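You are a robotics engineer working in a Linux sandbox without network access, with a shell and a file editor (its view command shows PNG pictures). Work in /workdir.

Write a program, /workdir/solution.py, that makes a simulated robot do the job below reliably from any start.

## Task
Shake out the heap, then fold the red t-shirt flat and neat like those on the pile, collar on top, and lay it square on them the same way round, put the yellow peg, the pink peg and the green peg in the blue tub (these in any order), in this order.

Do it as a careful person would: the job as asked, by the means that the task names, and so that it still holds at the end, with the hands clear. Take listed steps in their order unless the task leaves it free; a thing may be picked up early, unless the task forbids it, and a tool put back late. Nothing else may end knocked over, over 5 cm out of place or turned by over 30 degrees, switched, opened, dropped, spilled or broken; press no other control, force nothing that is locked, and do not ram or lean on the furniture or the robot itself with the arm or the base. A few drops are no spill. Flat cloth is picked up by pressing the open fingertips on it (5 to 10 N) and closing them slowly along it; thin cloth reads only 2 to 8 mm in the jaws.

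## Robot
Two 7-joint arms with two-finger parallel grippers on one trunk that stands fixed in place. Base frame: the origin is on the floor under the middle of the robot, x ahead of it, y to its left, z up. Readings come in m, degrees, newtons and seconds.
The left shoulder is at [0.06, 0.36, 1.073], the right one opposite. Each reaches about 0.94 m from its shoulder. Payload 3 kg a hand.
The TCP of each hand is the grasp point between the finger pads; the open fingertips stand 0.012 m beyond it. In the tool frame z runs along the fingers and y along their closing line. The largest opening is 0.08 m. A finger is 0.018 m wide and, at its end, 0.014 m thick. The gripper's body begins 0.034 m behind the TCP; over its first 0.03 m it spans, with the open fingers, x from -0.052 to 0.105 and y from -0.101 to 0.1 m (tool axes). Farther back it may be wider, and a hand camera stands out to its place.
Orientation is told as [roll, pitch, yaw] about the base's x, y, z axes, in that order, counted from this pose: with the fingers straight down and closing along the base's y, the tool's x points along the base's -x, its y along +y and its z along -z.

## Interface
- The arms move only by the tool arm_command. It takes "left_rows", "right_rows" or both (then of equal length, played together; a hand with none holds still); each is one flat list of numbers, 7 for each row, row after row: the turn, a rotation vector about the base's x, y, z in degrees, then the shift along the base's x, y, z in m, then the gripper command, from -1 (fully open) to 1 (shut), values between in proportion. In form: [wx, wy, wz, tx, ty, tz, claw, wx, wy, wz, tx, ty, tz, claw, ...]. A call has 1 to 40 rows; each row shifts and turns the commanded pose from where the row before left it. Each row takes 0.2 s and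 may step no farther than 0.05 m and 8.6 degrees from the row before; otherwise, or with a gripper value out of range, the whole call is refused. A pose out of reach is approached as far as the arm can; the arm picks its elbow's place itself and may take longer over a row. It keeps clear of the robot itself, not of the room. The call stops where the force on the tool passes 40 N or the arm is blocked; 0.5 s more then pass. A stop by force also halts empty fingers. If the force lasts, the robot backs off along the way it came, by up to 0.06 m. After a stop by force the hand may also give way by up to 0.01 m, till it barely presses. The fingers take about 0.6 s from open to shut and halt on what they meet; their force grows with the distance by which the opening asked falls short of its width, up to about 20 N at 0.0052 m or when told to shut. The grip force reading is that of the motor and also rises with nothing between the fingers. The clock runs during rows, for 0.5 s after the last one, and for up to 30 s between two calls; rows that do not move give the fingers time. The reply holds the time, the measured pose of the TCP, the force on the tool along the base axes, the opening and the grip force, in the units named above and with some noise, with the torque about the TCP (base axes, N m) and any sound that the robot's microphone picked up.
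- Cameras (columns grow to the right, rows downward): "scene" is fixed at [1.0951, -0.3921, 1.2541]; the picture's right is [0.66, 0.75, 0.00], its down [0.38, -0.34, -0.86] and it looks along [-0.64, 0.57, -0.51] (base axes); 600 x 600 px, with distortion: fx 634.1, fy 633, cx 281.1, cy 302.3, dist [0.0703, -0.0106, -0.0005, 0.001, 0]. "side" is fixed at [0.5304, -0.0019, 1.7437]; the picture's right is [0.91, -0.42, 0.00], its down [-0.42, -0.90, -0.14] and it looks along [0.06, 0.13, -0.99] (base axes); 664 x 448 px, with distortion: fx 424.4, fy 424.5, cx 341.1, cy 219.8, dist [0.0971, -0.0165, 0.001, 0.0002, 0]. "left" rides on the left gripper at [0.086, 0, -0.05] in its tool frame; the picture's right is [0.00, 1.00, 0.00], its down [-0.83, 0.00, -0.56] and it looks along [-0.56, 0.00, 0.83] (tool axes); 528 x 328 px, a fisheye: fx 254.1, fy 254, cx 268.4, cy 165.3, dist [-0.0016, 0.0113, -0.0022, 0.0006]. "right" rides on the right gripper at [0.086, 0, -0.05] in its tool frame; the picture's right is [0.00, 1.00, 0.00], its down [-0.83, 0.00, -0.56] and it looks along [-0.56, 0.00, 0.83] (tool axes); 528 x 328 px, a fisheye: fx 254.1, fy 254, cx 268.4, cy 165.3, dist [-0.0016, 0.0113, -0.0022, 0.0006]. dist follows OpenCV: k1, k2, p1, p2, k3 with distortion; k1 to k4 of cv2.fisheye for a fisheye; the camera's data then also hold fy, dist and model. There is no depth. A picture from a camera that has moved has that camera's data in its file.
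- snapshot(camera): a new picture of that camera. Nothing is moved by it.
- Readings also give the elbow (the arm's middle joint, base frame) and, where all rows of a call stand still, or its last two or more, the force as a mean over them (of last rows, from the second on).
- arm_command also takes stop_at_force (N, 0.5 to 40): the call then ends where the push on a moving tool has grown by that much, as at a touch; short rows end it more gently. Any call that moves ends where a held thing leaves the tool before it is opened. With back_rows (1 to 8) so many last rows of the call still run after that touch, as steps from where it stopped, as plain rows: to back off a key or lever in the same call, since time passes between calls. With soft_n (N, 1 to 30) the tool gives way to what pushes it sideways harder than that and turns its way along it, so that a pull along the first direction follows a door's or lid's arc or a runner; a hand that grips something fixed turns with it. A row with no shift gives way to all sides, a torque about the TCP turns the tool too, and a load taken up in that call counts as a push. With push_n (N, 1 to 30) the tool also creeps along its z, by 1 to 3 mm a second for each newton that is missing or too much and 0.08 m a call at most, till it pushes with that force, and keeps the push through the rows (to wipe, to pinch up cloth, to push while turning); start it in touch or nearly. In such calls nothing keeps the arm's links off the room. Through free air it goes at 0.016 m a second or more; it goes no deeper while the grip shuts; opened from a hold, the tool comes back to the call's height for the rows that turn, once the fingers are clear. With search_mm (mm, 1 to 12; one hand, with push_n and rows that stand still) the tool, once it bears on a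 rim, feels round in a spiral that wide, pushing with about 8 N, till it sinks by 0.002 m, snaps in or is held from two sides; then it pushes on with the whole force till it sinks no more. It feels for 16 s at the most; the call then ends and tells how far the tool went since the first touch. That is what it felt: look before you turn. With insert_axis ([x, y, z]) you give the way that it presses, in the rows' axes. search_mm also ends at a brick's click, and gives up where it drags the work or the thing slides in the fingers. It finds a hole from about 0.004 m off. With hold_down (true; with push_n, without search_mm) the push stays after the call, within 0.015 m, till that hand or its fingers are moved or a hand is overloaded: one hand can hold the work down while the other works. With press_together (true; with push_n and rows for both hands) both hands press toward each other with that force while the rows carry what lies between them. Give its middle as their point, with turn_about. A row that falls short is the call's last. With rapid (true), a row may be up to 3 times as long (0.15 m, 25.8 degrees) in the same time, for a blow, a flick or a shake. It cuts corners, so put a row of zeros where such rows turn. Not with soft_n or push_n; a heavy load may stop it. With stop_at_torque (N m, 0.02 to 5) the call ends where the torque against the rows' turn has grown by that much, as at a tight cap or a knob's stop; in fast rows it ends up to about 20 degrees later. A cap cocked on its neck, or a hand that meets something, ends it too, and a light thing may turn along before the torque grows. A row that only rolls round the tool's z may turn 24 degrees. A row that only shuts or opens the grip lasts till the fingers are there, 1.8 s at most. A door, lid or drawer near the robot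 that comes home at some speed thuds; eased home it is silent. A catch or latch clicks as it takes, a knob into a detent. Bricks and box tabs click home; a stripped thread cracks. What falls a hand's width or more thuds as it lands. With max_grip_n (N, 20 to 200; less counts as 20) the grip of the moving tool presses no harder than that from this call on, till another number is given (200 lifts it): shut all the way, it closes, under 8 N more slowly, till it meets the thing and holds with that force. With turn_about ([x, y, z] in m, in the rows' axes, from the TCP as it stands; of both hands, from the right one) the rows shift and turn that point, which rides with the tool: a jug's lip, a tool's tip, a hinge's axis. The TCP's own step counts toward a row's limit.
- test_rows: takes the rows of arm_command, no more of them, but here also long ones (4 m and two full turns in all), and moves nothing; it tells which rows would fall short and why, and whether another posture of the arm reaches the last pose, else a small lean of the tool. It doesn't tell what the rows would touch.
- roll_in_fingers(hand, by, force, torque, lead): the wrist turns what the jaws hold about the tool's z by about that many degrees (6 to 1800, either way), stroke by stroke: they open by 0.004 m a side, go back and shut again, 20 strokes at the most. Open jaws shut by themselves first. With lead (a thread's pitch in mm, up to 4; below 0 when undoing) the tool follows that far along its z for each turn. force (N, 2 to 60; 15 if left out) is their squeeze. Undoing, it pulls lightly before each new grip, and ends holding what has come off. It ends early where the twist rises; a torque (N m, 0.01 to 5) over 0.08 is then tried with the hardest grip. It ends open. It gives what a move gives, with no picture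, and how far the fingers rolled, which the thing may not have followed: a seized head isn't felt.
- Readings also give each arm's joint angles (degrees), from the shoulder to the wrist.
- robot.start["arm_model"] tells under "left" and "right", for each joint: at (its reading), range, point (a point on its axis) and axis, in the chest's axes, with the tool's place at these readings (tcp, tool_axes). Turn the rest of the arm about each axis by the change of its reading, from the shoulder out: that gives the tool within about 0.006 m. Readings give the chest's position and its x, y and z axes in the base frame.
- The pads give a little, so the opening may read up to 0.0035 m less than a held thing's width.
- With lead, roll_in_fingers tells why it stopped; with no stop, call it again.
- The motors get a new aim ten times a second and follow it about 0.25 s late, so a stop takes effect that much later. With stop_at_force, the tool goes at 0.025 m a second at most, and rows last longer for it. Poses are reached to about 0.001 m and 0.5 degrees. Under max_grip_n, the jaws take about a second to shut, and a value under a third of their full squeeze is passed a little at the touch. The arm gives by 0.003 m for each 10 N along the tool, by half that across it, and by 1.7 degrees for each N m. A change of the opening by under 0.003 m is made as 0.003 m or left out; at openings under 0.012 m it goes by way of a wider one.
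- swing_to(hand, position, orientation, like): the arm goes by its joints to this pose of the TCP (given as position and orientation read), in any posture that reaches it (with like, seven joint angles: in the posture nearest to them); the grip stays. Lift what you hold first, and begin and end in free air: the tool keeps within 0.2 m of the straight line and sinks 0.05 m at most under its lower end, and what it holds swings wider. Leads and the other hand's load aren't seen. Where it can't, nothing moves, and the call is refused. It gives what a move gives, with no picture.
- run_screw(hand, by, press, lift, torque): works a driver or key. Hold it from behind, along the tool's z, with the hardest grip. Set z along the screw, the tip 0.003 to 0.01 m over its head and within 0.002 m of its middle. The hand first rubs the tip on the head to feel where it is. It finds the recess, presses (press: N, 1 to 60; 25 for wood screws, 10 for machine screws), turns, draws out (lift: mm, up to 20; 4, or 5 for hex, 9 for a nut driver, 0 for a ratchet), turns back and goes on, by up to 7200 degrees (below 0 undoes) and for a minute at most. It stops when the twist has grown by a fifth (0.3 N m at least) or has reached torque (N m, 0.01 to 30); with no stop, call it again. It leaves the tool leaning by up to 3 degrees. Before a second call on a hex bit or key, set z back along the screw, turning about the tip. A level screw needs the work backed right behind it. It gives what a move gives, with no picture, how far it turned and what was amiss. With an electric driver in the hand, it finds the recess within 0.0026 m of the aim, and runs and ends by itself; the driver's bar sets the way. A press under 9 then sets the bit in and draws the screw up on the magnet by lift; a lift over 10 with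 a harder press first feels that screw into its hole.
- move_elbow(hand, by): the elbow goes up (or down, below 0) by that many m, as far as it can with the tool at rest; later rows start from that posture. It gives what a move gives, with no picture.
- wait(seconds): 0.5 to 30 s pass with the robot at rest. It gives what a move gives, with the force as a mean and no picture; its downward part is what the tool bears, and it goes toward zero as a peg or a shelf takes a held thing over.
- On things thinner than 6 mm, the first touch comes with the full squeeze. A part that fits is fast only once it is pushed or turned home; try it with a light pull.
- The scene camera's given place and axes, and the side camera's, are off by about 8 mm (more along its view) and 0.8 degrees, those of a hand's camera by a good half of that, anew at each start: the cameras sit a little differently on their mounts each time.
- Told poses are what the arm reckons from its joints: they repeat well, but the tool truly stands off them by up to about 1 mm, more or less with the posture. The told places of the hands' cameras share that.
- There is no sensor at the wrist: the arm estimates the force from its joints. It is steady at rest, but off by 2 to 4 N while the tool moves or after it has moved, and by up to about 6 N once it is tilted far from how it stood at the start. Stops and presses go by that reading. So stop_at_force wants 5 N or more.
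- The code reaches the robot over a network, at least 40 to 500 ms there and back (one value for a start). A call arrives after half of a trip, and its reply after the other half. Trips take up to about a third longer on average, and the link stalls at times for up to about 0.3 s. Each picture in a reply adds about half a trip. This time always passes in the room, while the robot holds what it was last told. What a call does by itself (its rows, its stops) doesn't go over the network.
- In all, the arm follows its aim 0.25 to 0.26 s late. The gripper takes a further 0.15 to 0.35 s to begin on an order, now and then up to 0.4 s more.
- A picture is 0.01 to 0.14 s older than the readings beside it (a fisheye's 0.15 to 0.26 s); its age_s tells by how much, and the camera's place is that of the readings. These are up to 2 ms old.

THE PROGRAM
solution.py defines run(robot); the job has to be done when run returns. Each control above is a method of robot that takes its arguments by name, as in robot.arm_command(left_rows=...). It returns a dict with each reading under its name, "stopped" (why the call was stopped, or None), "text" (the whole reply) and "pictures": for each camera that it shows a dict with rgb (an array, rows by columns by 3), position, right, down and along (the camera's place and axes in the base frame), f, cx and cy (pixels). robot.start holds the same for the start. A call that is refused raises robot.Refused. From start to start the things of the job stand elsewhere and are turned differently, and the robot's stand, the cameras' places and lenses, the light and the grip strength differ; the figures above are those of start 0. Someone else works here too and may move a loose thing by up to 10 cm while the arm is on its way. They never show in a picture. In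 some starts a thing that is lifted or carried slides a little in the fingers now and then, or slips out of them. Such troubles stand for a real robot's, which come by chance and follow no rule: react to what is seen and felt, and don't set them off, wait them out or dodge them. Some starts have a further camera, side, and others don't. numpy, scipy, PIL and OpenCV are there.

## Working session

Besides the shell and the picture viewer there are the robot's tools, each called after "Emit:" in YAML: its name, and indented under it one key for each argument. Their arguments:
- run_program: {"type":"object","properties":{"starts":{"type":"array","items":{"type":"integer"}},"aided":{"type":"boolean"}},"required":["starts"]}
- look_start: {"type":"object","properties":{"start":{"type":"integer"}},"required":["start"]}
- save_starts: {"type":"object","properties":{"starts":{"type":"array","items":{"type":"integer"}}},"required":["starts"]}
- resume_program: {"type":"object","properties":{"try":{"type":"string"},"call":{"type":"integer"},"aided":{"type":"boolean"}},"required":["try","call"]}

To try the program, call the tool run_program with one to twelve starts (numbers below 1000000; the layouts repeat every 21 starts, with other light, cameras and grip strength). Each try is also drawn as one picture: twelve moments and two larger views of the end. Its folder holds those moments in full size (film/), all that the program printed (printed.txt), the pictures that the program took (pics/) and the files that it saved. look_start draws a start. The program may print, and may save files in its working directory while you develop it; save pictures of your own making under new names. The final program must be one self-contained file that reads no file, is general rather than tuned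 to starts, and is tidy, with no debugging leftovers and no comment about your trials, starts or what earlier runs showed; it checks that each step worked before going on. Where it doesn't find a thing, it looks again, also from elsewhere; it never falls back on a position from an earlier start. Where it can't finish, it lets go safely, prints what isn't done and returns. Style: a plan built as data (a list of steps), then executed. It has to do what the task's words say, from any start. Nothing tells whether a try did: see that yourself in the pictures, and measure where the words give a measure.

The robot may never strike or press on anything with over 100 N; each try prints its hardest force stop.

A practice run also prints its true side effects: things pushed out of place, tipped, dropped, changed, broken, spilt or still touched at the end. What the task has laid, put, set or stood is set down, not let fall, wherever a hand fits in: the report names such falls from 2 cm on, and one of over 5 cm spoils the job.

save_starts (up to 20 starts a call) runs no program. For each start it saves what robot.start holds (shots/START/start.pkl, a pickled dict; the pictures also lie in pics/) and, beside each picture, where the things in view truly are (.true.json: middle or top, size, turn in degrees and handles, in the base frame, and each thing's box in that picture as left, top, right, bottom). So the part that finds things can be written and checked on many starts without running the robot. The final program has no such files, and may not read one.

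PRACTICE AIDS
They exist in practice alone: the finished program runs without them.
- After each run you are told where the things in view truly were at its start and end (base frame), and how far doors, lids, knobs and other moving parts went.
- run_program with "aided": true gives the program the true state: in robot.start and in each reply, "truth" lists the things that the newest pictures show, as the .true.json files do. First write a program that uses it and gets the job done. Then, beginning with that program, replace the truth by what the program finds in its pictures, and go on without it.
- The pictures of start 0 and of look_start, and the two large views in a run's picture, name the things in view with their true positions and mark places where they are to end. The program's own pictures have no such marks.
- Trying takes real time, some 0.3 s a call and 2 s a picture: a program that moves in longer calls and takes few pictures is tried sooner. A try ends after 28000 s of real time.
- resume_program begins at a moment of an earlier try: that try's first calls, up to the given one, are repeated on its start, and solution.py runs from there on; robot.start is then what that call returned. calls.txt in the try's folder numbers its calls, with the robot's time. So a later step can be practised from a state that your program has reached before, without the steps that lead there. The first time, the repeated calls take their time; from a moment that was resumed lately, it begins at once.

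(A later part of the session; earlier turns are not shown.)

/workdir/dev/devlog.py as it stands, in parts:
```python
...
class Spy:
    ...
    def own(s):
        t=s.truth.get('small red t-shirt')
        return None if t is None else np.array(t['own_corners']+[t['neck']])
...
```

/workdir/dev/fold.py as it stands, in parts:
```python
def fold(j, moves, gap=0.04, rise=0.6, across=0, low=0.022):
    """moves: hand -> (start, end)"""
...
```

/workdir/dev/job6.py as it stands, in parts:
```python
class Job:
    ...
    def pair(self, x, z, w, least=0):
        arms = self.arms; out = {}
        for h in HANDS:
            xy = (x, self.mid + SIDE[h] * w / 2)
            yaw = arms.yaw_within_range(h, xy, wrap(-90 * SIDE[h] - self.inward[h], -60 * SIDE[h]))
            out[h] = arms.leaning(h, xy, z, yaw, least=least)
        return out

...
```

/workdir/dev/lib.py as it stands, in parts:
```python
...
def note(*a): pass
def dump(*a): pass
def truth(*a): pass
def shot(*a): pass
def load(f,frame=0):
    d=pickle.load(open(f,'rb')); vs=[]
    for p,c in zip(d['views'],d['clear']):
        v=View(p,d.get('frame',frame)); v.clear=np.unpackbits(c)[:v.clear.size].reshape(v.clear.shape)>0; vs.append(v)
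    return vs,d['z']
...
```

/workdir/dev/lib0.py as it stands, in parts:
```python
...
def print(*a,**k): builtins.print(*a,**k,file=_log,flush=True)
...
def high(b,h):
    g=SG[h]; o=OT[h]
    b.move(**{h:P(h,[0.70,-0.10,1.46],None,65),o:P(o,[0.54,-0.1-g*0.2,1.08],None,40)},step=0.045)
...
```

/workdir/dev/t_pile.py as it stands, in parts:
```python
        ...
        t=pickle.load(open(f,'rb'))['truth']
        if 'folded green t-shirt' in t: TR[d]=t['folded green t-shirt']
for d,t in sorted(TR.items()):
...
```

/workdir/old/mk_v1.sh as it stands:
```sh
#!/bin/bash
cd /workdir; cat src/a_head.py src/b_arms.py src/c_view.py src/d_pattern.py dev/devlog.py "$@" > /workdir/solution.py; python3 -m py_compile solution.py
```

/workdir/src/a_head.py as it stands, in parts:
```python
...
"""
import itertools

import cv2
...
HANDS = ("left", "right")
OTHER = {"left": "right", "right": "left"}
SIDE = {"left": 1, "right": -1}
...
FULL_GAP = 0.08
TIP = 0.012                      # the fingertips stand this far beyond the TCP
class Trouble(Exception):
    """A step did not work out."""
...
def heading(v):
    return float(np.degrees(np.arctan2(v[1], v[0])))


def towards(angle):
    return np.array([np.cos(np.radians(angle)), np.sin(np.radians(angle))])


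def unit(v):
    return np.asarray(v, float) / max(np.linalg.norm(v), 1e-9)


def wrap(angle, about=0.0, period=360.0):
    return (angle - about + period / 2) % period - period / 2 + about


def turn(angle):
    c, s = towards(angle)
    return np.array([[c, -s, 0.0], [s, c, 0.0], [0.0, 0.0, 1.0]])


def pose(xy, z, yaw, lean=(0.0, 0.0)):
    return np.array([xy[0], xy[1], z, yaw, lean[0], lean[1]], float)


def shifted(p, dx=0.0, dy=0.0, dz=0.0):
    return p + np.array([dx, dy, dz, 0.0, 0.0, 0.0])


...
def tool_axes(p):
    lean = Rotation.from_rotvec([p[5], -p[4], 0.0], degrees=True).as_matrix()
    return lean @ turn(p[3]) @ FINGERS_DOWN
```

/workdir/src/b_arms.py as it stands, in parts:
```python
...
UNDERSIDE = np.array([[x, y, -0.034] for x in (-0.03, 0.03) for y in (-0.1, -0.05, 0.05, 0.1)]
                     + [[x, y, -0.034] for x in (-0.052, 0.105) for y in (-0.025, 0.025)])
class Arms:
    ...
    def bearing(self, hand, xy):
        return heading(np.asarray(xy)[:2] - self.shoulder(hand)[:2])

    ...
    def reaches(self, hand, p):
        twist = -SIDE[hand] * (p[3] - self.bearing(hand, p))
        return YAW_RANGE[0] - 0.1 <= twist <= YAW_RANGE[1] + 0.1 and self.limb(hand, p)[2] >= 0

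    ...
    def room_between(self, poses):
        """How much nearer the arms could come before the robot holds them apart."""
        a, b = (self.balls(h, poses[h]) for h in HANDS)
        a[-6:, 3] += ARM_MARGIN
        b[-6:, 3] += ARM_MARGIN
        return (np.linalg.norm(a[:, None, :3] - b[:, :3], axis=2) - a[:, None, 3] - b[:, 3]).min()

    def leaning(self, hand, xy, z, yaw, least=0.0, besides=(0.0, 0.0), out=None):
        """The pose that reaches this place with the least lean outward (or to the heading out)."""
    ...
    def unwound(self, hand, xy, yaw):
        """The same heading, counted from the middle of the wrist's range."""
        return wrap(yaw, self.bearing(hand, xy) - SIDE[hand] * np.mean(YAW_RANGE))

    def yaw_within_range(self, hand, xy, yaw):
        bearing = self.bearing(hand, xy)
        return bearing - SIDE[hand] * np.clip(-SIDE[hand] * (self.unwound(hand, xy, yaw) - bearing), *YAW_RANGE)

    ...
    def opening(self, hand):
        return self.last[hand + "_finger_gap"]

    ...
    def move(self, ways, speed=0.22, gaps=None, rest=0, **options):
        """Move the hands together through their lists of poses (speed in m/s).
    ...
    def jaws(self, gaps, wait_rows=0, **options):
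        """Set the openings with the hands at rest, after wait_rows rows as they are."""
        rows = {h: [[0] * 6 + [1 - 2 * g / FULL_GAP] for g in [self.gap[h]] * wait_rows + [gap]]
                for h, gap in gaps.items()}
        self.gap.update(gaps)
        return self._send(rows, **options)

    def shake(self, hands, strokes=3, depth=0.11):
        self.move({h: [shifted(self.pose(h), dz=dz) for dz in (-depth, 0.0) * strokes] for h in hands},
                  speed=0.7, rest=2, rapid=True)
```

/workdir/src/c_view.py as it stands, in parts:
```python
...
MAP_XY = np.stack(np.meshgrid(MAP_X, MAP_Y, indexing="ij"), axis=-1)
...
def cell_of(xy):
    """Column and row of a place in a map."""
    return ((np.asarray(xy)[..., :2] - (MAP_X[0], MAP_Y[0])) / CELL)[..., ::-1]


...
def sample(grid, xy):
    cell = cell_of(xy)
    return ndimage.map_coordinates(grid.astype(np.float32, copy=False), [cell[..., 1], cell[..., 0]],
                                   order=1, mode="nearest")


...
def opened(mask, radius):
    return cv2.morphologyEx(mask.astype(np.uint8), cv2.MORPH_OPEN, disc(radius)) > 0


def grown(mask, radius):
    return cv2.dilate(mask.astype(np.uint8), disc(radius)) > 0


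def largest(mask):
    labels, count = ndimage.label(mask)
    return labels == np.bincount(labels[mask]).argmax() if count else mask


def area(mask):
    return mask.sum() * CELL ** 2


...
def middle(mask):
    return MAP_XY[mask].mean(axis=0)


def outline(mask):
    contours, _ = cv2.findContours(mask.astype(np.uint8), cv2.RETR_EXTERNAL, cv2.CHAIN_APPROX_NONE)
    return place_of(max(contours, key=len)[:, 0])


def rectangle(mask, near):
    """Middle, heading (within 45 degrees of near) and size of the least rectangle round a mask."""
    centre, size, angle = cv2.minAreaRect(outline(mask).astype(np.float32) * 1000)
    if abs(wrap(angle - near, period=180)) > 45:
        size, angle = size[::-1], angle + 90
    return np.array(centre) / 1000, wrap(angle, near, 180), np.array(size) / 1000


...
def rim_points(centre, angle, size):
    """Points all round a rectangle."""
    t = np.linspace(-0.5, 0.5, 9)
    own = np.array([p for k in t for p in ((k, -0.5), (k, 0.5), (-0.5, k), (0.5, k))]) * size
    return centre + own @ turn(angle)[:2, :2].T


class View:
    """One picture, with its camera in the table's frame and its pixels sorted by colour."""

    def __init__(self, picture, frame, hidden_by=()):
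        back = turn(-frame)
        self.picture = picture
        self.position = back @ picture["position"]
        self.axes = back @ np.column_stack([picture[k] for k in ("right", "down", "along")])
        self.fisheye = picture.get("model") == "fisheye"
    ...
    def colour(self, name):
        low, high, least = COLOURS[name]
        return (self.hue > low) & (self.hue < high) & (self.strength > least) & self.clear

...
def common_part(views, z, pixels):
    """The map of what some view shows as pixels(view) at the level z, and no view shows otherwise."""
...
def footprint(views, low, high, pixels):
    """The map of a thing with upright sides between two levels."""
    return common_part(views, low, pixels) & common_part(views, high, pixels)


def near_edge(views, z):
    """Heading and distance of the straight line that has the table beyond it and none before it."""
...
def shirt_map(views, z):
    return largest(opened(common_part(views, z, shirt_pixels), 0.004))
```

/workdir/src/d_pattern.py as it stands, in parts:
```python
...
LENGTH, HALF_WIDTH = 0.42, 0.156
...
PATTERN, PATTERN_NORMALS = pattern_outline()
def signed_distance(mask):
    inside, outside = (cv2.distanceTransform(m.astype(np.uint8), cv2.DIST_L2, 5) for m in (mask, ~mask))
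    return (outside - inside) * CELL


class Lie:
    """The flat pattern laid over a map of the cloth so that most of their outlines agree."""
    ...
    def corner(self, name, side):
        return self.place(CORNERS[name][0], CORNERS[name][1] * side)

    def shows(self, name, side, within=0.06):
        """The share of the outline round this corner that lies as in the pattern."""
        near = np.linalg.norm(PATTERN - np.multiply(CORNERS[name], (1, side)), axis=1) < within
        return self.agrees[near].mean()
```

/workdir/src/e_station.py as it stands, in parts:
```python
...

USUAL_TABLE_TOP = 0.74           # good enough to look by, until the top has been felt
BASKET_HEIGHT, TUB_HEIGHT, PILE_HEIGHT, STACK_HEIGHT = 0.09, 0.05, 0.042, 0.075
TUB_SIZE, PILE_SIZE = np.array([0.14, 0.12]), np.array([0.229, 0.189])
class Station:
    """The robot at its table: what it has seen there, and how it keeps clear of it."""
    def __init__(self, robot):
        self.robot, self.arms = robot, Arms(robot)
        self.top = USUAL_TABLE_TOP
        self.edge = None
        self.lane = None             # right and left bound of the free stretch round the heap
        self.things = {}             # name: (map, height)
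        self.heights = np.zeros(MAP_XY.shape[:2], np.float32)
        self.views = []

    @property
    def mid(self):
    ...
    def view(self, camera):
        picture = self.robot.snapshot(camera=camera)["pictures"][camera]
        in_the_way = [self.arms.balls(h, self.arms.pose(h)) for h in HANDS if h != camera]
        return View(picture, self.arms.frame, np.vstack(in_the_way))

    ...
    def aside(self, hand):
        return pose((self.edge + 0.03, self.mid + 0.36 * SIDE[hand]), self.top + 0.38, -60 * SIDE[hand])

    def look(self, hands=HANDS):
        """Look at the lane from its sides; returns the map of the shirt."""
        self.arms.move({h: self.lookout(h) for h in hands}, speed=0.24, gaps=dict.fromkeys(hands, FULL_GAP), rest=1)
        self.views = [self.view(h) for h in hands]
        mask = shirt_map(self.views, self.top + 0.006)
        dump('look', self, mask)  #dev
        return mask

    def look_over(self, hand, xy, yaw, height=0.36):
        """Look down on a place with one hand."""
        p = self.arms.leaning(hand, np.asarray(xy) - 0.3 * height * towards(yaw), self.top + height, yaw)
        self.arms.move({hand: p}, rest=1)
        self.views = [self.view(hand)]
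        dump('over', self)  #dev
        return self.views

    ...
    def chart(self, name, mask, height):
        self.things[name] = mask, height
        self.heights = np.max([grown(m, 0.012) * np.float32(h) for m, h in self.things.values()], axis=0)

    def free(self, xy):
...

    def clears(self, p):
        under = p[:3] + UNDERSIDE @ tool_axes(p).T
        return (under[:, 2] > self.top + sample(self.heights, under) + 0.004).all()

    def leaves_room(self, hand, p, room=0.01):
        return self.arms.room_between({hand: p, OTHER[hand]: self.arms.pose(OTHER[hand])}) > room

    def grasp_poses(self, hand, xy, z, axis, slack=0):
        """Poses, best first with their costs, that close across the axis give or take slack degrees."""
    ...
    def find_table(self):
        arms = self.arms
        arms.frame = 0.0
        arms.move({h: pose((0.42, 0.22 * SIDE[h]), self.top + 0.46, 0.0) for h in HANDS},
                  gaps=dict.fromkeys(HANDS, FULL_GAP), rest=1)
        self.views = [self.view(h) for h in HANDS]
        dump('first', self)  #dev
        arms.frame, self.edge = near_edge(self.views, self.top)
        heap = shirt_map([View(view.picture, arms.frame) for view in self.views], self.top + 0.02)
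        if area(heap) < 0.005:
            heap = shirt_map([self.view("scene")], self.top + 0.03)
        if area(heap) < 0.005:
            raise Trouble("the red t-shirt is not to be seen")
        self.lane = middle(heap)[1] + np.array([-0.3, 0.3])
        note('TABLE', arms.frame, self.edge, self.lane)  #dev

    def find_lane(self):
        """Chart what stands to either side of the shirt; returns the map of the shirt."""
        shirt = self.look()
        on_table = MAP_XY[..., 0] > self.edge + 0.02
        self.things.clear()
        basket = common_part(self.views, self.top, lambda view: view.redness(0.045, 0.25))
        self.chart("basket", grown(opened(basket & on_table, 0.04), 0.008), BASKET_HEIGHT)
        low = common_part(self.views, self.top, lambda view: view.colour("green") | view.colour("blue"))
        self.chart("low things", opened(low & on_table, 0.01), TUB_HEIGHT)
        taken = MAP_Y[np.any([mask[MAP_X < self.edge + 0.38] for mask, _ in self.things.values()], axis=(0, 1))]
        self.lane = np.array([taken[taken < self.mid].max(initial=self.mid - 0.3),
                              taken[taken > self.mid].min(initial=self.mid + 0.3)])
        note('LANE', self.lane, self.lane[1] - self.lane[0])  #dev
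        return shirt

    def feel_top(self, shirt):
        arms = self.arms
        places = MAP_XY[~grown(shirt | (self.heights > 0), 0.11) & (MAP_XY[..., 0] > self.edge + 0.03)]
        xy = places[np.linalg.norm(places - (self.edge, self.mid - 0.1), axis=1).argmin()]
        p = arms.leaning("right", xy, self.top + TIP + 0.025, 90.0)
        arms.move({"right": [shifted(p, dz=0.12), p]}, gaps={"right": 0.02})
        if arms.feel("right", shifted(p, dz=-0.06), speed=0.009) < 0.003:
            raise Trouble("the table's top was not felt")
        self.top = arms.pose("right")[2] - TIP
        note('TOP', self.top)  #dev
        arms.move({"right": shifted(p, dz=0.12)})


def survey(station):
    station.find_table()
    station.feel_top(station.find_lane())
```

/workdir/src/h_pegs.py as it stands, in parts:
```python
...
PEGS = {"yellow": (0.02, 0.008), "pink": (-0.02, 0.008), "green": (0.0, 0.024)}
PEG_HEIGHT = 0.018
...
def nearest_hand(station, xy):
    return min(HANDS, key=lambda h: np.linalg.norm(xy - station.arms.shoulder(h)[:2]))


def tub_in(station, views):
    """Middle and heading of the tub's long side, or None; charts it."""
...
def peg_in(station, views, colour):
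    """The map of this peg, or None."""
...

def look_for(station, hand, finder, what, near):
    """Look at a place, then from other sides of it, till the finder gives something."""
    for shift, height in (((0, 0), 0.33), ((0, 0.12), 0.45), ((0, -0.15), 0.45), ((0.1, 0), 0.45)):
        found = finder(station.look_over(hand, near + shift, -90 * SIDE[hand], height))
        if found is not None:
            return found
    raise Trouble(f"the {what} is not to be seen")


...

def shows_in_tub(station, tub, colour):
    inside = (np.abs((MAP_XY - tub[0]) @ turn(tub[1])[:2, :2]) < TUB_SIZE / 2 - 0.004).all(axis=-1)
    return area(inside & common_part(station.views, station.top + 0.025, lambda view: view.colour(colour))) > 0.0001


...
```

View /workdir/dev/m.jpg

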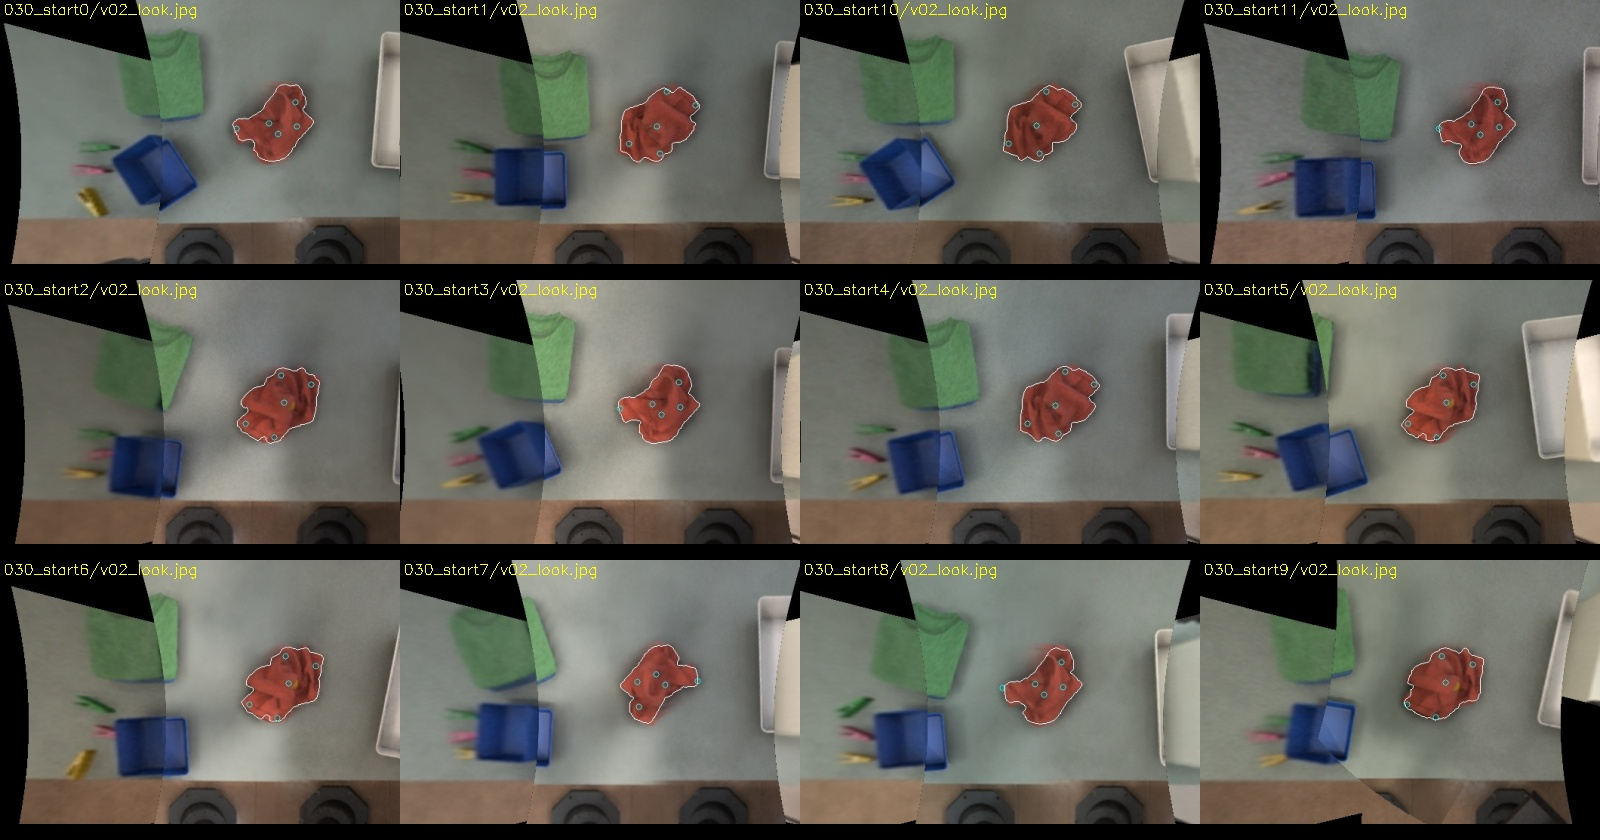

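```bash
cd /workdir && cat > src/f_cloth.py <<'EOF'


# -------------------------------------------------------------- holding cloth

LEAST_CLOTH = 0.001              # the jaws read more than this while they hold cloth
CLAMP_SPAN = 0.095               # between the hands when both pinch the same fold


def holds_cloth(station, hand):
    return station.arms.gap[hand] == 0 and station.arms.opening(hand) > LEAST_CLOTH


def check_holds(station, hands):
    for hand in hands:
        if not holds_cloth(station, hand):
            raise Trouble(f"the {hand} hand has no cloth")


def pinch(station, poses, gap, push=7):
    """Press the open fingertips on the cloth and close them along it."""
    arms = station.arms
    arms.move({h: [shifted(p, dz=0.12), shifted(p, dz=0.03), shifted(p, dz=0.012)] for h, p in poses.items()},
              speed=(0.24, 0.2, 0.06), gaps=dict.fromkeys(poses, gap))
    arms.move(poses, speed=0.012, stop_at_force=6)
    if arms.jaws(dict.fromkeys(poses, 0.0), wait_rows=4, push_n=push):
        arms.jaws(dict.fromkeys(poses, 0.0))
    check_holds(station, poses)


def pinch_ends(station, grasps, gap):
    """Pinch at each hand's pose; the heading beside it is that in which the cloth runs from there."""
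    pinch(station, {h: p for h, (p, _) in grasps.items()}, gap)
    for hand, (p, inward) in grasps.items():
        station.holds[hand] = station.arms.yaw_within_range(
            hand, (station.edge + 0.15, station.mid + 0.1 * SIDE[hand]), p[3] - inward - 90 * SIDE[hand])


def cloth_grasps(station, hand, xy, axis, gap, slack=0):
    """The poses, best first, that pinch across the axis with both fingertips on the bare table's cloth."""
    return [p for _, p in station.grasp_poses(hand, xy, station.top + TIP, axis, slack)
            if station.free(xy + np.outer((-1, 1), towards(p[3] + 90)) * gap / 2).all()]


def take(station, hand, score, gap=0.06):
    """Pinch the shirt at the end that scores highest of those that the hand can get at."""
    usable = largest(station.shirt & station.free(MAP_XY))
    ends = outline(usable) if usable.any() else []
    while len(ends):
        end = ends[score(ends).argmax()]
        inward = heading(middle(usable & (np.linalg.norm(MAP_XY - end, axis=2) < 0.05)) - end)
        for p in cloth_grasps(station, hand, end + 0.02 * towards(inward), inward, gap, slack=90):
            if station.leaves_room(hand, p):
                note('TAKE', hand, p, inward)  #dev
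                return pinch_ends(station, {hand: (p, inward)}, gap)
        ends = ends[np.linalg.norm(ends - end, axis=1) > 0.03]
    raise Trouble(f"the {hand} hand can't get at the shirt")


def release(station, hands):
    arms = station.arms
    arms.jaws({h: max(arms.gap[h], 0.04) for h in hands})
    arms.move({h: shifted(arms.pose(h), dz=0.1 * (arms.pose(h)[2] < station.top + 0.25)) for h in hands}, speed=0.15)


def holding(station, hand, xy, height, facing=0.0):
    """The pose in which a hand holds its end of the cloth over this place, clear of what stands there."""
    arms = station.arms
    yaw = arms.yaw_within_range(hand, xy, station.holds[hand] + facing)
    height = max(height, sample(station.heights, [xy])[0] + 0.03)
    for rise, tilt in itertools.product((0.0, 0.015, 0.03, 0.06), (0, 10, 20, 30)):
        p = arms.leaning(hand, xy, station.top + height + rise, yaw,
                         least=np.clip(50 * (height - 0.2), 0, 25), besides=-tilt * towards(yaw))
        if station.clears(p):
            break
    return p


def abreast(station, centre, width, height, facing=0.0):
    """Both hands with the cloth between them, on a line at right angles to the heading facing."""
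    return {h: holding(station, h, centre + towards(facing + 90 * SIDE[h]) * width / 2, height, facing) for h in HANDS}


def astride(station, centre, facing, height, roll=0.0, most_lean=70.0):
    """Both hands close together on one fold, splayed so that the arms have room; None if they can't be."""
    arms, options = station.arms, {h: [] for h in HANDS}
    for hand, splay in itertools.product(HANDS, range(4, 27, 2)):
        outward = towards(facing + 90 * SIDE[hand])
        p = arms.leaning(hand, centre + outward * CLAMP_SPAN / 2, station.top + height, facing - 90 * SIDE[hand],
                         least=roll, besides=-outward * splay, out=facing)
        lean = p[4:] @ towards(facing)
        if lean < most_lean + 0.1 and arms.reaches(hand, p) and station.clears(p):
            options[hand].append(((splay - 16) ** 2 / 20 + lean / 2, p))
    best, least = None, np.inf
    for (cost, left), (more, right) in sorted(itertools.product(*options.values()), key=lambda o: o[0][0] + o[1][0]):
        if cost + more < least:
            room = arms.room_between({"left": left, "right": right})
            if room > -0.003 and cost + more + 300 * max(0.008 - room, 0) < least:
                best, least = {"left": left, "right": right}, cost + more + 300 * max(0.008 - room, 0)
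    return best


def carry(station, pairs, speed):
    """Move both hands, which hold the cloth, through these pairs of poses."""
    if None in pairs:
        raise Trouble("the hands can't go there together")
    station.arms.move({h: [pair[h] for pair in pairs] for h in HANDS}, speed=speed)
    check_holds(station, HANDS)


def hang(station, drop, slack):
    """Lift the cloth, which then hangs down by drop, draw it taut and shake it; returns the hands' distance."""
    arms, centre, height = station.arms, np.array([station.edge + 0.12, station.mid]), drop + 0.13
    width = np.linalg.norm(arms.pose("left")[:3] - arms.pose("right")[:3]) - 0.02
    carry(station, [{h: shifted(arms.pose(h), dz=0.08) for h in HANDS}, abreast(station, centre, width, height)], 0.2)
    arms.move({h: shifted(arms.pose(h), dy=SIDE[h] * (0.62 - width) / 2) for h in HANDS}, speed=0.025, stop_at_force=5)
    width = arms.pose("left")[1] - arms.pose("right")[1] - slack
    carry(station, [abreast(station, centre, width, height)], 0.1)
    arms.shake(HANDS, strokes=2, depth=0.085)
    note('HANG', width, _spy[0].own())  #dev
    return width


def let_go(station):
    """Lay down whatever the hands hold, and lift them clear."""
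    arms = station.arms
    holders = [h for h in HANDS if holds_cloth(station, h)]
    for hand in set(HANDS) - set(holders):
        release(station, [hand])
        arms.move({hand: station.aside(hand)})
    if holders:
        way = (station.edge + 0.15, station.mid, station.top + 0.11) - np.mean([arms.pose(h)[:3] for h in holders], axis=0)
        try:
            if way[2] < 0:
                arms.move({h: [shifted(arms.pose(h), *way[:2]), shifted(arms.pose(h), *way)] for h in holders}, speed=0.15)
        finally:
            release(station, holders)


# ------------------------------------------------------ shaking out, spreading

def print_on(station):
    """The map of the print on the shirt's chest, as far as it shows."""
    return common_part(station.views, station.top + 0.01, lambda view: view.colour("yellow")) & station.shirt


def trail(station, hand):
    """Shake the shirt from one hand and draw it out over the table; the other hand takes its far end."""
    arms, other = station.arms, OTHER[hand]

    def over(x, y, height):
        return holding(station, hand, (station.edge + x, station.mid + SIDE[hand] * y), height)

    arms.move({hand: [shifted(arms.pose(hand), dz=0.12), over(0.14, -0.1, 0.62)], other: [station.aside(other)] * 2})
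    check_holds(station, [hand])
    arms.shake([hand])
    arms.move({hand: [over(0.14, -0.13, 0.52), over(0.12, 0.2, 0.18), over(0.11, 0.27, 0.16)]}, speed=0.2)
    check_holds(station, [hand])
    station.look([other])
    take(station, other, lambda ends: -SIDE[hand] * ends[:, 1])


def put_down(station, hand):
    low = holding(station, hand, (station.edge + 0.12, station.mid + SIDE[hand] * 0.17), 0.06)
    if station.leaves_room(hand, low):
        station.arms.move({hand: low})
    release(station, [hand])


def lay_across(station, free):
    """Lay the shirt down from the two ends held; the hand named lets go and looks."""
    width = hang(station, 0.33, slack=0.03)
    y = station.mid + SIDE[free] * np.clip(np.ptp(station.lane) / 2 - 0.045 - (width - 0.06) / 2, -0.05, 0.02)
    carry(station, [abreast(station, np.array([station.edge + x, y]), width - less, height) for x, height, less in
                    ((-0.02, 0.32, 0.0), (0.04, 0.24, 0.0), (0.24, 0.12, 0.02), (0.27, 0.08, 0.06))], 0.16)
    release(station, [free])
    station.look([free])


def hem_hand(lie):
    return "left" if towards(lie.down)[1] > 0 else "right"


def neat_shoulder(station):
    """How the shirt lies and the side whose shoulder and sleeve are flat, if it lies across the lane; or None."""
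    if area(station.shirt) < 0.06:
        return None
    lie = Lie(station.shirt)
    side = max((1, -1), key=lambda s: lie.shows(s, 0.2) - lie.place(0.1, s * 0.2)[0])
    note('LIE', lie.pose, side, lie.shows(side, 0.2))  #dev
    return (lie, side) if lie.shows(side, 0.2) >= 0.65 and abs(towards(lie.down)[1]) > 0.4 else None


def is_drawn_out(station):
    found = neat_shoulder(station)
    return found is not None and strip_place(station, OTHER[hem_hand(found[0])]) is not None


def shake_out(station):
    """Hang the shirt from one far end after another, till it lies drawn out from a cuff to a corner of the hem."""
    arms = station.arms
    clear_lane(station)
    ends, centre = outline(station.shirt), middle(station.shirt)

    def far_out(places):
        return np.linalg.norm(places - centre, axis=1) - 2 * np.maximum(places[:, 0] - station.edge - 0.28, 0)

    hand = nearest_hand(station, ends[far_out(ends).argmax()])
    arms.move({OTHER[hand]: station.aside(OTHER[hand])})
    take(station, hand, far_out)
    trail(station, hand)
    put_down(station, hand)
    free = OTHER[hand]
    trail(station, free)
    for _ in range(4):
        held, let_off = arms.pose(OTHER[free]), arms.pose(free)
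        lay_across(station, free)
        if is_drawn_out(station):
            return
        found = neat_shoulder(station)
        if found:
            # The collar has to be at the other end: the hand at the hem changes to the near cuff.
            release(station, [OTHER[free]])
            free, cuff = hem_hand(found[0]), found[0].corner("cuff", found[1])
            arms.move({OTHER[free]: station.aside(OTHER[free])})
            take(station, free, lambda places: -np.linalg.norm(places - cuff, axis=1))
            trail(station, free)
        else:
            held = arms.pose(OTHER[free])[:2]
            let_off = np.array([held[0], 2 * station.mid - held[1]])
            take(station, free, lambda places: np.linalg.norm(places - held, axis=1)
                 + 0.5 * np.linalg.norm(places - let_off, axis=1))
            free = OTHER[free]
    raise Trouble("the shirt does not hang open")


def spread(station):
    """Hang the shirt from the shoulder and hem of one side, and lay it across the lane with its chest up."""
    arms = station.arms
    lie, side = neat_shoulder(station)
    at_hem, at_collar = hem_hand(lie), OTHER[hem_hand(lie)]
    hem, shoulder, centre = lie.corner("hem", side), lie.place(0.056, 0.138 * side), lie.place(0.2, 0.0)
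    towards_robot = (area(print_on(station)) > 0.0003) == (lie.place(0.2, side)[0] < centre[0])
    for hand in HANDS:
        if holds_cloth(station, hand) and (hand != at_hem or np.linalg.norm(arms.pose(hand)[:2] - hem) > 0.18):
            release(station, [hand])
    if not holds_cloth(station, at_hem):
        take(station, at_hem, lambda ends: -np.linalg.norm(ends - hem - 0.1 * unit(hem - centre), axis=1))
    poses = [p for p in cloth_grasps(station, at_collar, shoulder, lie.down + 15 * side, 0.04, slack=30)
             if station.leaves_room(at_collar, p)]
    if not poses:
        raise Trouble("no hand gets at the shoulder")
    pinch_ends(station, {at_collar: (poses[0], lie.down)}, 0.04)
    width = hang(station, 0.39, slack=0.012)
    y = station.mid + 0.02 * SIDE[at_hem]
    carry(station, [abreast(station, np.array([station.edge + (x if towards_robot else 0.395 - x), y]), width, height)
                    for x, height in ((0.39, 0.45), (0.39, 0.38), (0.26, 0.25), (0.10, 0.08), (0.05, 0.03))], 0.16)
    release(station, HANDS)
    station.look()


# ------------------------------------------------------------------- folding

PRINT_DOWN = 0.15                # the print's middle, under the collar
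STRIP_WIDTH, STRIP_SKEW = 0.174, 25.0
TOP_HALF = 0.217                 # from the collar to the fold across the chest
# The hands' way as they lay a packet down: how far beyond its middle, and how high.
PACKET_WAY = ((0.125, 0.255), (0.125, 0.22), (0.015, 0.128), (-0.05, 0.06), (-0.08, 0.03))


def flat_side(station):
    """How the shirt lies and its smooth side, if it lies flat across the lane with its chest up; or None."""
    chest = print_on(station)
    if area(station.shirt) < 0.105 or area(chest) < 0.002:
        return None
    lie = Lie(station.shirt)
    side = max((1, -1), key=lambda s: lie.shows(s, LENGTH))
    note('FLAT', lie.pose, side, lie.shows(side, LENGTH), area(chest), middle(chest) - lie.place(PRINT_DOWN, 0.0))  #dev
    square = np.linalg.norm(middle(chest) - lie.place(PRINT_DOWN, 0.0)) < 0.025 and abs(towards(lie.down)[1]) > 0.9
    return (lie, side) if square and lie.shows(side, LENGTH) >= 0.6 else None


def strip_place(station, at_collar):
    """The middle of a skewed strip, with its collar at this hand, that both hands can pinch across; or None."""
    spare = max(np.ptp(station.lane) / 2 - 0.225, 0.0)
    for dy in sorted(np.linspace(-spare, spare, 5), key=abs):
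        centre = np.array([station.edge + 0.17, station.mid + dy])
        if astride(station, centre + (0.008, 0.0), (90 - STRIP_SKEW) * SIDE[at_collar], TIP + 0.006, most_lean=0):
            return centre
    return None


def fold_sides(station):
    """Lift the shirt along one fold line, so that this side falls under, and lay it down over the other."""
    lie, side = flat_side(station)
    at_hem, at_collar = hem_hand(lie), OTHER[hem_hand(lie)]
    line = np.array([lie.place(down, STRIP_WIDTH / 2 * side) for down in np.arange(-0.04, LENGTH + 0.04, 0.002)])
    line = line[sample(station.shirt, line) > 0.5]
    grasps = {}
    for hand, xy, inward in ((at_collar, line[9], lie.down), (at_hem, line[-9], lie.down + 180)):
        poses = cloth_grasps(station, hand, xy, inward, 0.045)
        if not poses:
            raise Trouble(f"the {hand} hand can't get at the fold line")
        grasps[hand] = poses[0], inward
    centre, facing = strip_place(station, at_collar), -STRIP_SKEW * SIDE[at_collar]
    if centre is None:
        raise Trouble("the collar lies at the wrong end")
    pinch_ends(station, grasps, 0.045)
    width = hang(station, 0.34, slack=0.012)
    onward = towards(facing) * np.sign(lie.place(0.2, side)[0] - lie.place(0.2, 0.0)[0])
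    crease, rest = centre - onward * (STRIP_WIDTH / 2 + 0.002), STRIP_WIDTH - 0.007
    way = ((0.18, 0.42), (0.16, 0.34), (0.0, rest + 0.015), (-0.03, rest + 0.01), (0.01, rest - 0.005),
           (rest / 2 - 0.01, rest / 2 + 0.02), (rest - 0.03, 0.045), (rest - 0.01, 0.03))
    carry(station, [abreast(station, crease + onward * d, width, height, facing) for d, height in way], [0.2] + [0.12] * 7)
    release(station, HANDS)
    station.look()


def folded_shape(station, level, collar_at_print):
    """Middle, heading of the collar and size of the shirt, if it fills a rectangle with the print in its middle line."""
    shirt, chest = shirt_map(station.views, station.top + level), print_on(station)
    if area(chest) < 0.0015 or area(shirt) < 0.02:
        return None
    centre, angle, size = rectangle(shirt, heading(middle(chest) - middle(shirt)) + 180 * (not collar_at_print))
    off_line = (middle(chest) - centre) @ towards(angle + 90)
    note('SHAPE', centre, angle, size, 'fill', area(shirt) / size.prod(), 'print', (middle(chest) - centre) @ towards(angle), off_line, area(chest))  #dev
    return (centre, angle, size) if area(shirt) / size.prod() > 0.85 and abs(off_line) < 0.02 else None


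def strip_shape(station):
    shape = folded_shape(station, 0.01, True)
    return shape if shape and (np.abs(shape[2] - (0.435, STRIP_WIDTH + 0.004)) < (0.035, 0.022)).all() else None


def packet_shape(station, level=0.0):
    shape = folded_shape(station, level + 0.018, False)
    return shape if shape and (np.abs(shape[2] - PILE_SIZE) < 0.025).all() else None


def packet_way(station, centre, facing, level=0.0):
    """The pairs of poses that lay a packet down with its middle here and its collar to the heading facing."""
    return [astride(station, centre + d * towards(facing), facing, level + height) for d, height in PACKET_WAY]


def lift_packet(station, fold, facing, level, gap, roll, goal):
    """Pinch the shirt with both hands across this place, lift it so that it hangs doubled, and bring it to a goal."""
    arms = station.arms
    poses = astride(station, fold, facing, level + TIP + 0.006, roll, most_lean=roll + 2.5)
    if poses is None:
        raise Trouble("both hands can't get at the fold")
    note('ASTRIDE', poses, arms.room_between(poses))  #dev
    arms.move({h: shifted(p, *(0.03 * towards(facing + 90 * SIDE[h]) - (0.04, 0.0)), 0.2) for h, p in poses.items()},
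              gaps=dict.fromkeys(HANDS, gap))
    pinch(station, poses, gap, push=11)
    clear = np.array([max(fold[0], station.edge + 0.16), fold[1]])
    turning = [astride(station, clear + (goal[0] - clear) * k ** 2, facing + (goal[1] - facing) * min(1.5 * k, 1), goal[2])
               for k in (0.0, 0.22, 0.44, 0.67)]
    carry(station, [{h: shifted(p, dz=0.1) for h, p in poses.items()}, *turning], 0.12)
    shot(station, 'hang')  #dev


def lay_packet(station, way):
    carry(station, way, [0.12] + [0.1] * (len(way) - 1))
    release(station, HANDS)


def fold_in_half(station):
    """Lift the strip across its middle, and lay it down at the near right with the collar half on top."""
    centre, collar, size = strip_shape(station)
    first = max(min(station.lane[1] - 0.125, 0.11) - 0.235, station.lane[0] + 0.115)
    for y in np.arange(first, station.mid + 0.01, 0.01):
        place = np.array([station.edge + 0.138, y])
        way = packet_way(station, place, 0.0)
        if None not in way:
            break
    else:
        raise Trouble("there is no room to lay it down")
    note('PACKET PLACE', place)  #dev
    lift_packet(station, centre + towards(collar) * (size[0] / 2 - TOP_HALF), collar, 0.0, 0.07, 0.0, (place + (0.1, 0.0), 0.0, 0.28))
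    lay_packet(station, way)
    station.look()
EOF
cat > src/g_pile.py <<'EOF'


# ---------------------------------------------------------------------- pile
# The pile stands beyond the right hand's reach, and a folded shirt keeps its shape only in two
# hands. So the pile is slid nearer to take the shirt, and then back to its place.
# A place of the pile is [x, y, heading of its collars].

FINGER_SPAN = FULL_GAP + 0.014   # between the middles of the open fingertips
GYRATION = (PILE_SIZE ** 2).sum() / 12


def pile_rim(at):
    return rim_points(at[:2], at[2], PILE_SIZE)


def bare_pile_in(station, views):
    """The place of the pile with nothing on it, or None."""
    mask = largest(opened(footprint(views, station.top + 0.028, station.top + 0.04, lambda view: view.colour("green")), 0.02))
    if not 0.7 < area(mask) / PILE_SIZE.prod() < 1.2:
        return None
    centre, angle, _ = rectangle(mask, 0.0)
    return np.append(centre + 0.005 * towards(angle), angle)


def top_shirt_in(station, views):
    """The place of the red shirt on the pile, or None."""
    mask = shirt_map(views, station.top + PILE_HEIGHT + 0.018)
    if not 0.7 < area(mask) / PILE_SIZE.prod() < 1.4:
        return None
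    centre, angle, _ = rectangle(mask, station.pile[2])
    return np.append(centre, angle)


def find_pile(station, near):
    """Look for the pile and chart it, with the tub and the pegs that show beside it."""
    arms, stacked = station.arms, station.under_shirt is not None
    arms.move({"right": station.aside("right")}, gaps={"right": FULL_GAP})
    finder = top_shirt_in if stacked else bare_pile_in
    station.pile = look_for(station, "left", lambda views: finder(station, views), "pile", near, yaw=0.0, height=0.38)
    if stacked:
        station.pile += station.under_shirt
    note('PILE', station.pile, truth('folded green t-shirt', station), truth('folded blue t-shirt', station))  #dev
    pile = polygon(pile_rim(station.pile))
    station.chart("pile", pile, STACK_HEIGHT if stacked else PILE_HEIGHT)
    if tub_in(station, station.views) is not None:
        pegs = [peg_in(station, station.views, colour) for colour in PEGS]
        station.things.pop("low things", None)
        station.chart("pegs", np.any([np.zeros_like(pile), *(m for m in pegs if m is not None)], axis=0), PEG_HEIGHT)
    return station.pile


def room_for_pile(station):
    """The map of the distance from all that the pile must not run into."""
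    return signed_distance(np.any([mask for name, (mask, _) in station.things.items() if name != "pile"], axis=0))


def pusher(station, hand, at, side, offset, lean, roll, flip):
    """The pose with both open fingertips against the pile, to push it at the angle side to its heading."""
    onward, across = towards(at[2] + side), towards(at[2] + side + 90)
    xy = at[:2] + across * offset - onward * (PILE_SIZE[int(side != 0)] / 2 + 0.009 + TIP * np.sin(np.radians(lean)))
    z = station.top + 0.005 + TIP * np.cos(np.radians(lean)) + 0.009 * np.sin(np.radians(lean))
    outward = np.sign(across @ towards(station.arms.bearing(hand, xy)))
    return pose(xy, z + 0.054 * np.sin(np.radians(roll)), station.arms.unwound(hand, xy, at[2] + side + flip),
                onward * lean + across * outward * roll)


def slide_way(at, side, turn_by, room, step=0.01, turn_within=0.1):
    """The places through which the pile slides from a push, till it comes too near something."""
    way, least = [at], min(sample(room, pile_rim(at)).min() - 0.002, 0.008)
    for k in range(1, 45):
        angle = at[2] + turn_by * min(k * step / turn_within, 1)
        ahead = np.append(way[-1][:2] + step * towards((way[-1][2] + angle) / 2 + side), angle)
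        if sample(room, pile_rim(ahead)).min() < least:
            break
        way.append(ahead)
    return way


def best_push(station, side, leans, miss):
    """The hand and its poses for the push that leaves the least miss(place), and the place reached; or None."""
    arms, at, room = station.arms, station.pile, room_for_pile(station)
    heights = station.heights_without("pile")
    best, least = None, miss(at) - 0.01
    for turn_by in range(-18, 19, 6):
        way = slide_way(at, side, turn_by, room)
        turning = -GYRATION * np.radians(turn_by) / 0.1
        for hand, offset, lean, roll, flip in itertools.product(HANDS, (0, -0.018, 0.018, -0.034, 0.034), leans, (0, 5), (0, 180)):
            fuss = 0.2 * abs(offset) + 0.001 * (roll + leans.index(lean) * 3) + 0.0003 * abs(turn_by)
            if abs(offset - turning) > FINGER_SPAN / 2 - 0.01 or min(map(miss, way)) + fuss >= least:
                continue
            poses = []
            for place in [at - np.append(0.025 * towards(at[2] + side), 0.0), *way]:
                p = pusher(station, hand, place, side, offset, lean, roll, flip)
                fingers = p[:2] + np.outer((-1, 1), towards(p[3] + 90)) * FINGER_SPAN / 2
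                if not (arms.reaches(hand, p) and station.clears(p, heights) and (sample(room, fingers) > 0.012).all()):
                    break
                poses.append(p)
                if miss(place) + fuss < least:
                    best, least = (hand, list(poses), place), miss(place) + fuss
    return best


def push(station, hand, poses, goal):
    arms = station.arms
    note('PUSH', hand, poses[0], poses[-1], 'goal', goal)  #dev
    if not all(station.leaves_room(hand, shifted(p, dz=dz), 0.03) for p in (poses[0], poses[-1]) for dz in (0.0, 0.15)):
        arms.move({OTHER[hand]: station.aside(OTHER[hand])})
    arms.move({hand: [shifted(poses[0], dx=-0.03, dz=0.16), shifted(poses[0], dz=0.09), poses[0]]},
              speed=(0.22, 0.2, 0.1), gaps={hand: FULL_GAP})
    back = shifted(poses[-1], *(0.025 * unit(poses[-2][:2] - poses[-1][:2])))
    arms.move({hand: [*poses[1:], back, shifted(back, dx=-0.02, dz=0.14)]}, speed=[0.051] * len(poses) + [0.15])
    find_pile(station, goal[:2])


def pull(station, distance):
    """Draw the pile nearer with a fingertip on its top."""
    arms, at = station.arms, station.pile
    onward = towards(at[2])
    p = pose(at[:2] - onward * (PILE_SIZE[0] / 2 - 0.022), station.top + PILE_HEIGHT + TIP - 0.008, at[2] - 90, onward * 12)
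    note('PULL', p, distance)  #dev
    arms.move({"left": [shifted(p, dz=0.08), shifted(p, dz=0.002)]}, speed=(0.2, 0.1))
    arms.move({"left": arms.pose("left")}, rest=6, push_n=10)
    arms.move({"left": shifted(arms.pose("left"), *(-onward * distance))}, speed=0.015, push_n=10)
    arms.move({"left": shifted(arms.pose("left"), dz=0.1)})
    find_pile(station, at[:2] - onward * distance)


def takes_packet(station, at):
    """Whether both hands can lay the packet on the pile at this place."""
    return all(astride(station, at[:2] + d * towards(at[2]), at[2], PILE_HEIGHT + height) for d, height in PACKET_WAY[1::3])


def stacking_place(station):
    """The place within reach of both hands that is the least out of the pile's way."""
    room, found = room_for_pile(station), []
    for y in np.arange(station.home[1] - 0.14, station.mid - 0.02, -0.025):
        for x in np.arange(min(station.home[0], station.edge + 0.32), station.edge + 0.19, -0.015):
            at = np.array([x, y, -6.0])
            if sample(room, pile_rim(at)).min() < 0.012:
                break
            if all(x > other[0] for other in found) and takes_packet(station, at + (0.008, 0.008, 0.0)):
                found.append(at)
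                break
    if not found:
        raise Trouble("there is no place where both hands reach the pile")
    return max(found, key=lambda at: 2 * at[0] + at[1])


def fetch_pile(station):
    station.chart("packet", opened(station.shirt, 0.01), 0.035)
    at = find_pile(station, (station.edge + 0.35, station.lane[1] + 0.12) if station.pile is None else station.pile[:2])
    if station.home is None:
        station.home = at
    goal = stacking_place(station)
    note('STACKING PLACE', goal)  #dev
    for _ in range(7):
        at = station.pile
        if takes_packet(station, at):
            station.things.pop("packet")
            station.chart("pile", *station.things["pile"])
            station.look()
            return
        found = at[1] > goal[1] + 0.015 and best_push(
            station, -90, (5, 12), lambda place: abs(place[1] - goal[1]) + 0.4 * abs(place[0] - goal[0]) + 0.001 * abs(place[2] - goal[2]))
        if found:
            push(station, *found)
            continue
        way = slide_way(at, 180, 0, room_for_pile(station), step=0.004)
        distance = min(0.004 * (len(way) - 1), max(at[0] - goal[0], 0.015))
        if distance < 0.008:
            break
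        pull(station, distance)
    raise Trouble("the pile can't be brought within reach")


def is_packet(station):
    """The packet's middle, heading and the level that it lies on, if it is whole; or None."""
    on_pile = station.pile is not None and station.shirt.any() and np.linalg.norm(middle(station.shirt) - station.pile[:2]) < 0.07
    shape = packet_shape(station, PILE_HEIGHT * on_pile)
    return (*shape, PILE_HEIGHT * on_pile) if shape and abs(wrap(shape[1])) < 35 else None


def stack(station):
    """Lift the packet by its fold and lay it on the pile."""
    centre, collar, size, level = is_packet(station)
    at = station.pile
    way = packet_way(station, at[:2], at[2], PILE_HEIGHT)
    lift_packet(station, centre - towards(collar) * (size[0] / 2 - 0.018), collar, level, 0.05, 4.0,
                (at[:2] + 0.06 * towards(at[2]), at[2], PILE_HEIGHT + 0.27))
    lay_packet(station, way)
    station.arms.move({"right": station.aside("right")}, gaps={"right": FULL_GAP})
    station.shirt = shirt_map(station.look_over("left", at[:2], 0.0, 0.4), station.top + PILE_HEIGHT + 0.018)
    shot(station, 'stacked')  #dev
    note('STACKED', at, _spy[0].truth.get('small red t-shirt'), truth('folded green t-shirt', station))  #dev
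    shape = packet_shape(station, PILE_HEIGHT)
    if shape is None:
        raise Trouble("the shirt has lost its shape")
    own = (outline(opened(station.shirt, 0.01)) - at[:2]) @ turn(at[2])[:2, :2]
    edges = np.array([own.max(axis=0), -own.min(axis=0)]) - PILE_SIZE / 2
    note('EDGES', edges.ravel())  #dev
    if np.abs(edges).max() > 0.023 or abs(wrap(shape[1] - at[2])) > 12:
        raise Trouble("the shirt does not lie square on the pile")
    station.under_shirt = at - top_shirt_in(station, station.views)
    station.chart("pile", polygon(pile_rim(at)), STACK_HEIGHT)


def return_pile(station):
    """Push the pile away till it can pass the tub, then along to where it stood."""
    home, stacked = station.home, station.under_shirt is not None
    past_tub = MAP_XY[station.things["tub"][0]][:, 0].max() + PILE_SIZE[0] / 2 + 0.012
    gate = np.array([max(past_tub, home[0] - 0.04), home[1], -3.0])

    def from_gate(place):
        return 2 * max(gate[0] - place[0], 0) + abs(place[0] - gate[0]) + 0.2 * abs(place[1] - gate[1]) + 0.001 * abs(place[2] - gate[2])

    def from_home(place):
        return np.linalg.norm(place[:2] - home[:2]) + 0.0006 * abs(place[2] - home[2])

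    for _ in range(7):
        at = station.pile
        if np.linalg.norm(at[:2] - home[:2]) < 0.022 and abs(at[2] - home[2]) < 20:
            break
        found = (at[0] < gate[0] - 0.008 and best_push(station, 0, (35, 25) if stacked else (15, 25), from_gate)
                 or best_push(station, 90, (20, 15, 10) if stacked else (10, 5, 20), from_home))
        if not found:
            break
        push(station, *found)
    if np.linalg.norm(station.pile[:2] - home[:2]) > 0.04 or abs(station.pile[2] - home[2]) > 26:
        raise Trouble("the pile is not back in its place")


def clear_lane(station):
    """Get the shirt off the pile and the pile home, if it has been fetched, and chart the lane."""
    arms = station.arms
    if station.pile is not None and np.linalg.norm(station.pile[:2] - station.home[:2]) > 0.04:
        near_pile = station.shirt & grown(polygon(pile_rim(station.pile)), 0.02)
        if area(near_pile) > 0.0005:
            places = MAP_XY[opened(station.shirt, 0.015)]
            xy = places[np.linalg.norm(places - middle(station.shirt) + (0.03, 0.02), axis=1).argmin()]
            arms.move({"left": station.aside("left")})
            pinch_ends(station, {"right": (arms.leaning("right", xy, station.top + sample(station.heights, [xy])[0] + 0.025, 90.0), 90.0)}, 0.07)
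            place = np.array([station.edge + 0.12, station.lane[0] + 0.13])
            arms.move({"right": [holding(station, "right", *way) for way in ((xy, 0.45), (place, 0.45), (place, 0.06))]}, speed=0.15)
            release(station, ["right"])
        find_pile(station, station.pile[:2])
        return_pile(station)
    station.find_lane()
EOF
cat > src/z_plan.py <<'EOF'


# ---------------------------------------------------------------------- plan

# needs tells from the last look whether the shirt is as the step wants it; that checks the step before.
Step = collections.namedtuple("Step", "name act needs", defaults=[None])

PLAN = [
    Step("find the table and the heap", survey),
    Step("shake out the heap", shake_out),
    Step("spread the shirt out", spread, needs=is_drawn_out),
    Step("fold its sides under", fold_sides, needs=flat_side),
    Step("fold it in half", fold_in_half, needs=strip_shape),
    Step("bring the pile within reach", fetch_pile, needs=is_packet),
    Step("lay the shirt on the pile", stack, needs=is_packet),
    Step("slide the pile back to its place", return_pile),
    *(Step(f"put the {colour} peg in the tub", functools.partial(put_peg, colour=colour)) for colour in PEGS),
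]
MOST_SETBACKS = 8
MOST_GOES = 2                    # at a step that needs something, before the shirt is shaken out anew


def step_to_resume(station, index, goes):
    """After a setback: let go, look, and find the latest step up to this one that can be begun."""
    if station.lane is not None:
        let_go(station)
    if PLAN[index].needs:
        station.look()
    while PLAN[index].needs and (goes[index] >= MOST_GOES or not PLAN[index].needs(station)):
        index -= 1
    return index


def run(robot):
    robot = Spy(robot)  #dev
    station, goes = Station(robot), collections.Counter()
    index, setbacks, troubled = 0, 0, False
    while index < len(PLAN) and setbacks <= MOST_SETBACKS:
        try:
            if troubled:
                index, troubled = step_to_resume(station, index, goes), False
            step = PLAN[index]
            note('STEP', step.name, robot.t)  #dev
            if step.needs is None:
                goes.clear()
            elif not step.needs(station):
                raise Trouble("the shirt does not lie as this step needs")
            goes[index] += 1
            step.act(station)
            index += 1
        except (Trouble, robot.Refused) as trouble:
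            print(f"Setback at '{PLAN[index].name}': {trouble}")
            note('SETBACK', PLAN[index].name, trouble)  #dev
            setbacks, troubled = setbacks + 1, True
    with contextlib.suppress(Trouble, robot.Refused):
        if station.lane is not None:
            let_go(station)
    print("Not done: " + "; ".join(step.name for step in PLAN[index:]) if index < len(PLAN) else "Done.")
    shot(station, 'end')  #dev
EOF
python3 - <<'EOF'
import re
def sub(f,a,b,n=1):
    s=open(f).read(); assert s.count(a)>=1,(f,a); open(f,'w').write(s.replace(a,b) if n==0 else s.replace(a,b,n))
sub('src/a_head.py','import itertools\n','import collections\nimport contextlib\nimport functools\nimport itertools\n')
sub('src/c_view.py','class View:','''def polygon(points):
    """The map of the least convex shape round these points."""
    mask = np.zeros(MAP_XY.shape[:2], np.uint8)
    return cv2.fillConvexPoly(mask, cv2.convexHull(np.round(cell_of(points)).astype(np.int32)), 1) > 0


class View:''')
s=open('src/d_pattern.py').read(); s=s[:s.index('    def shows')]+'''    def shows(self, side, down_to):
        """The share of one side's outline, from the neck so far down, that lies as in the pattern."""
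        return self.agrees[(PATTERN[:, 1] * side > 0.04) & (PATTERN[:, 0] <= down_to + 1e-6)].mean()
'''; open('src/d_pattern.py','w').write(s)
f='src/e_station.py'
sub(f,'''        self.views = []

''','''        self.views = []              # those of the last look,
        self.shirt = None            # and the map of the shirt in them
        self.holds = {}              # hand: its yaw when the cloth that it holds runs along y to the other hand
        self.pile = self.home = None  # where the pile is, and where it belongs
        self.under_shirt = None      # the pile's place less the shirt's, once that lies on it

''')
sub(f,'''        """Look at the lane from its sides; returns the map of the shirt."""''','''        """Look at the lane from its sides."""''')
sub(f,'''        mask = shirt_map(self.views, self.top + 0.006)
        dump('look', self, mask)  #dev
        return mask
''','''        self.shirt = shirt_map(self.views, self.top + 0.006)
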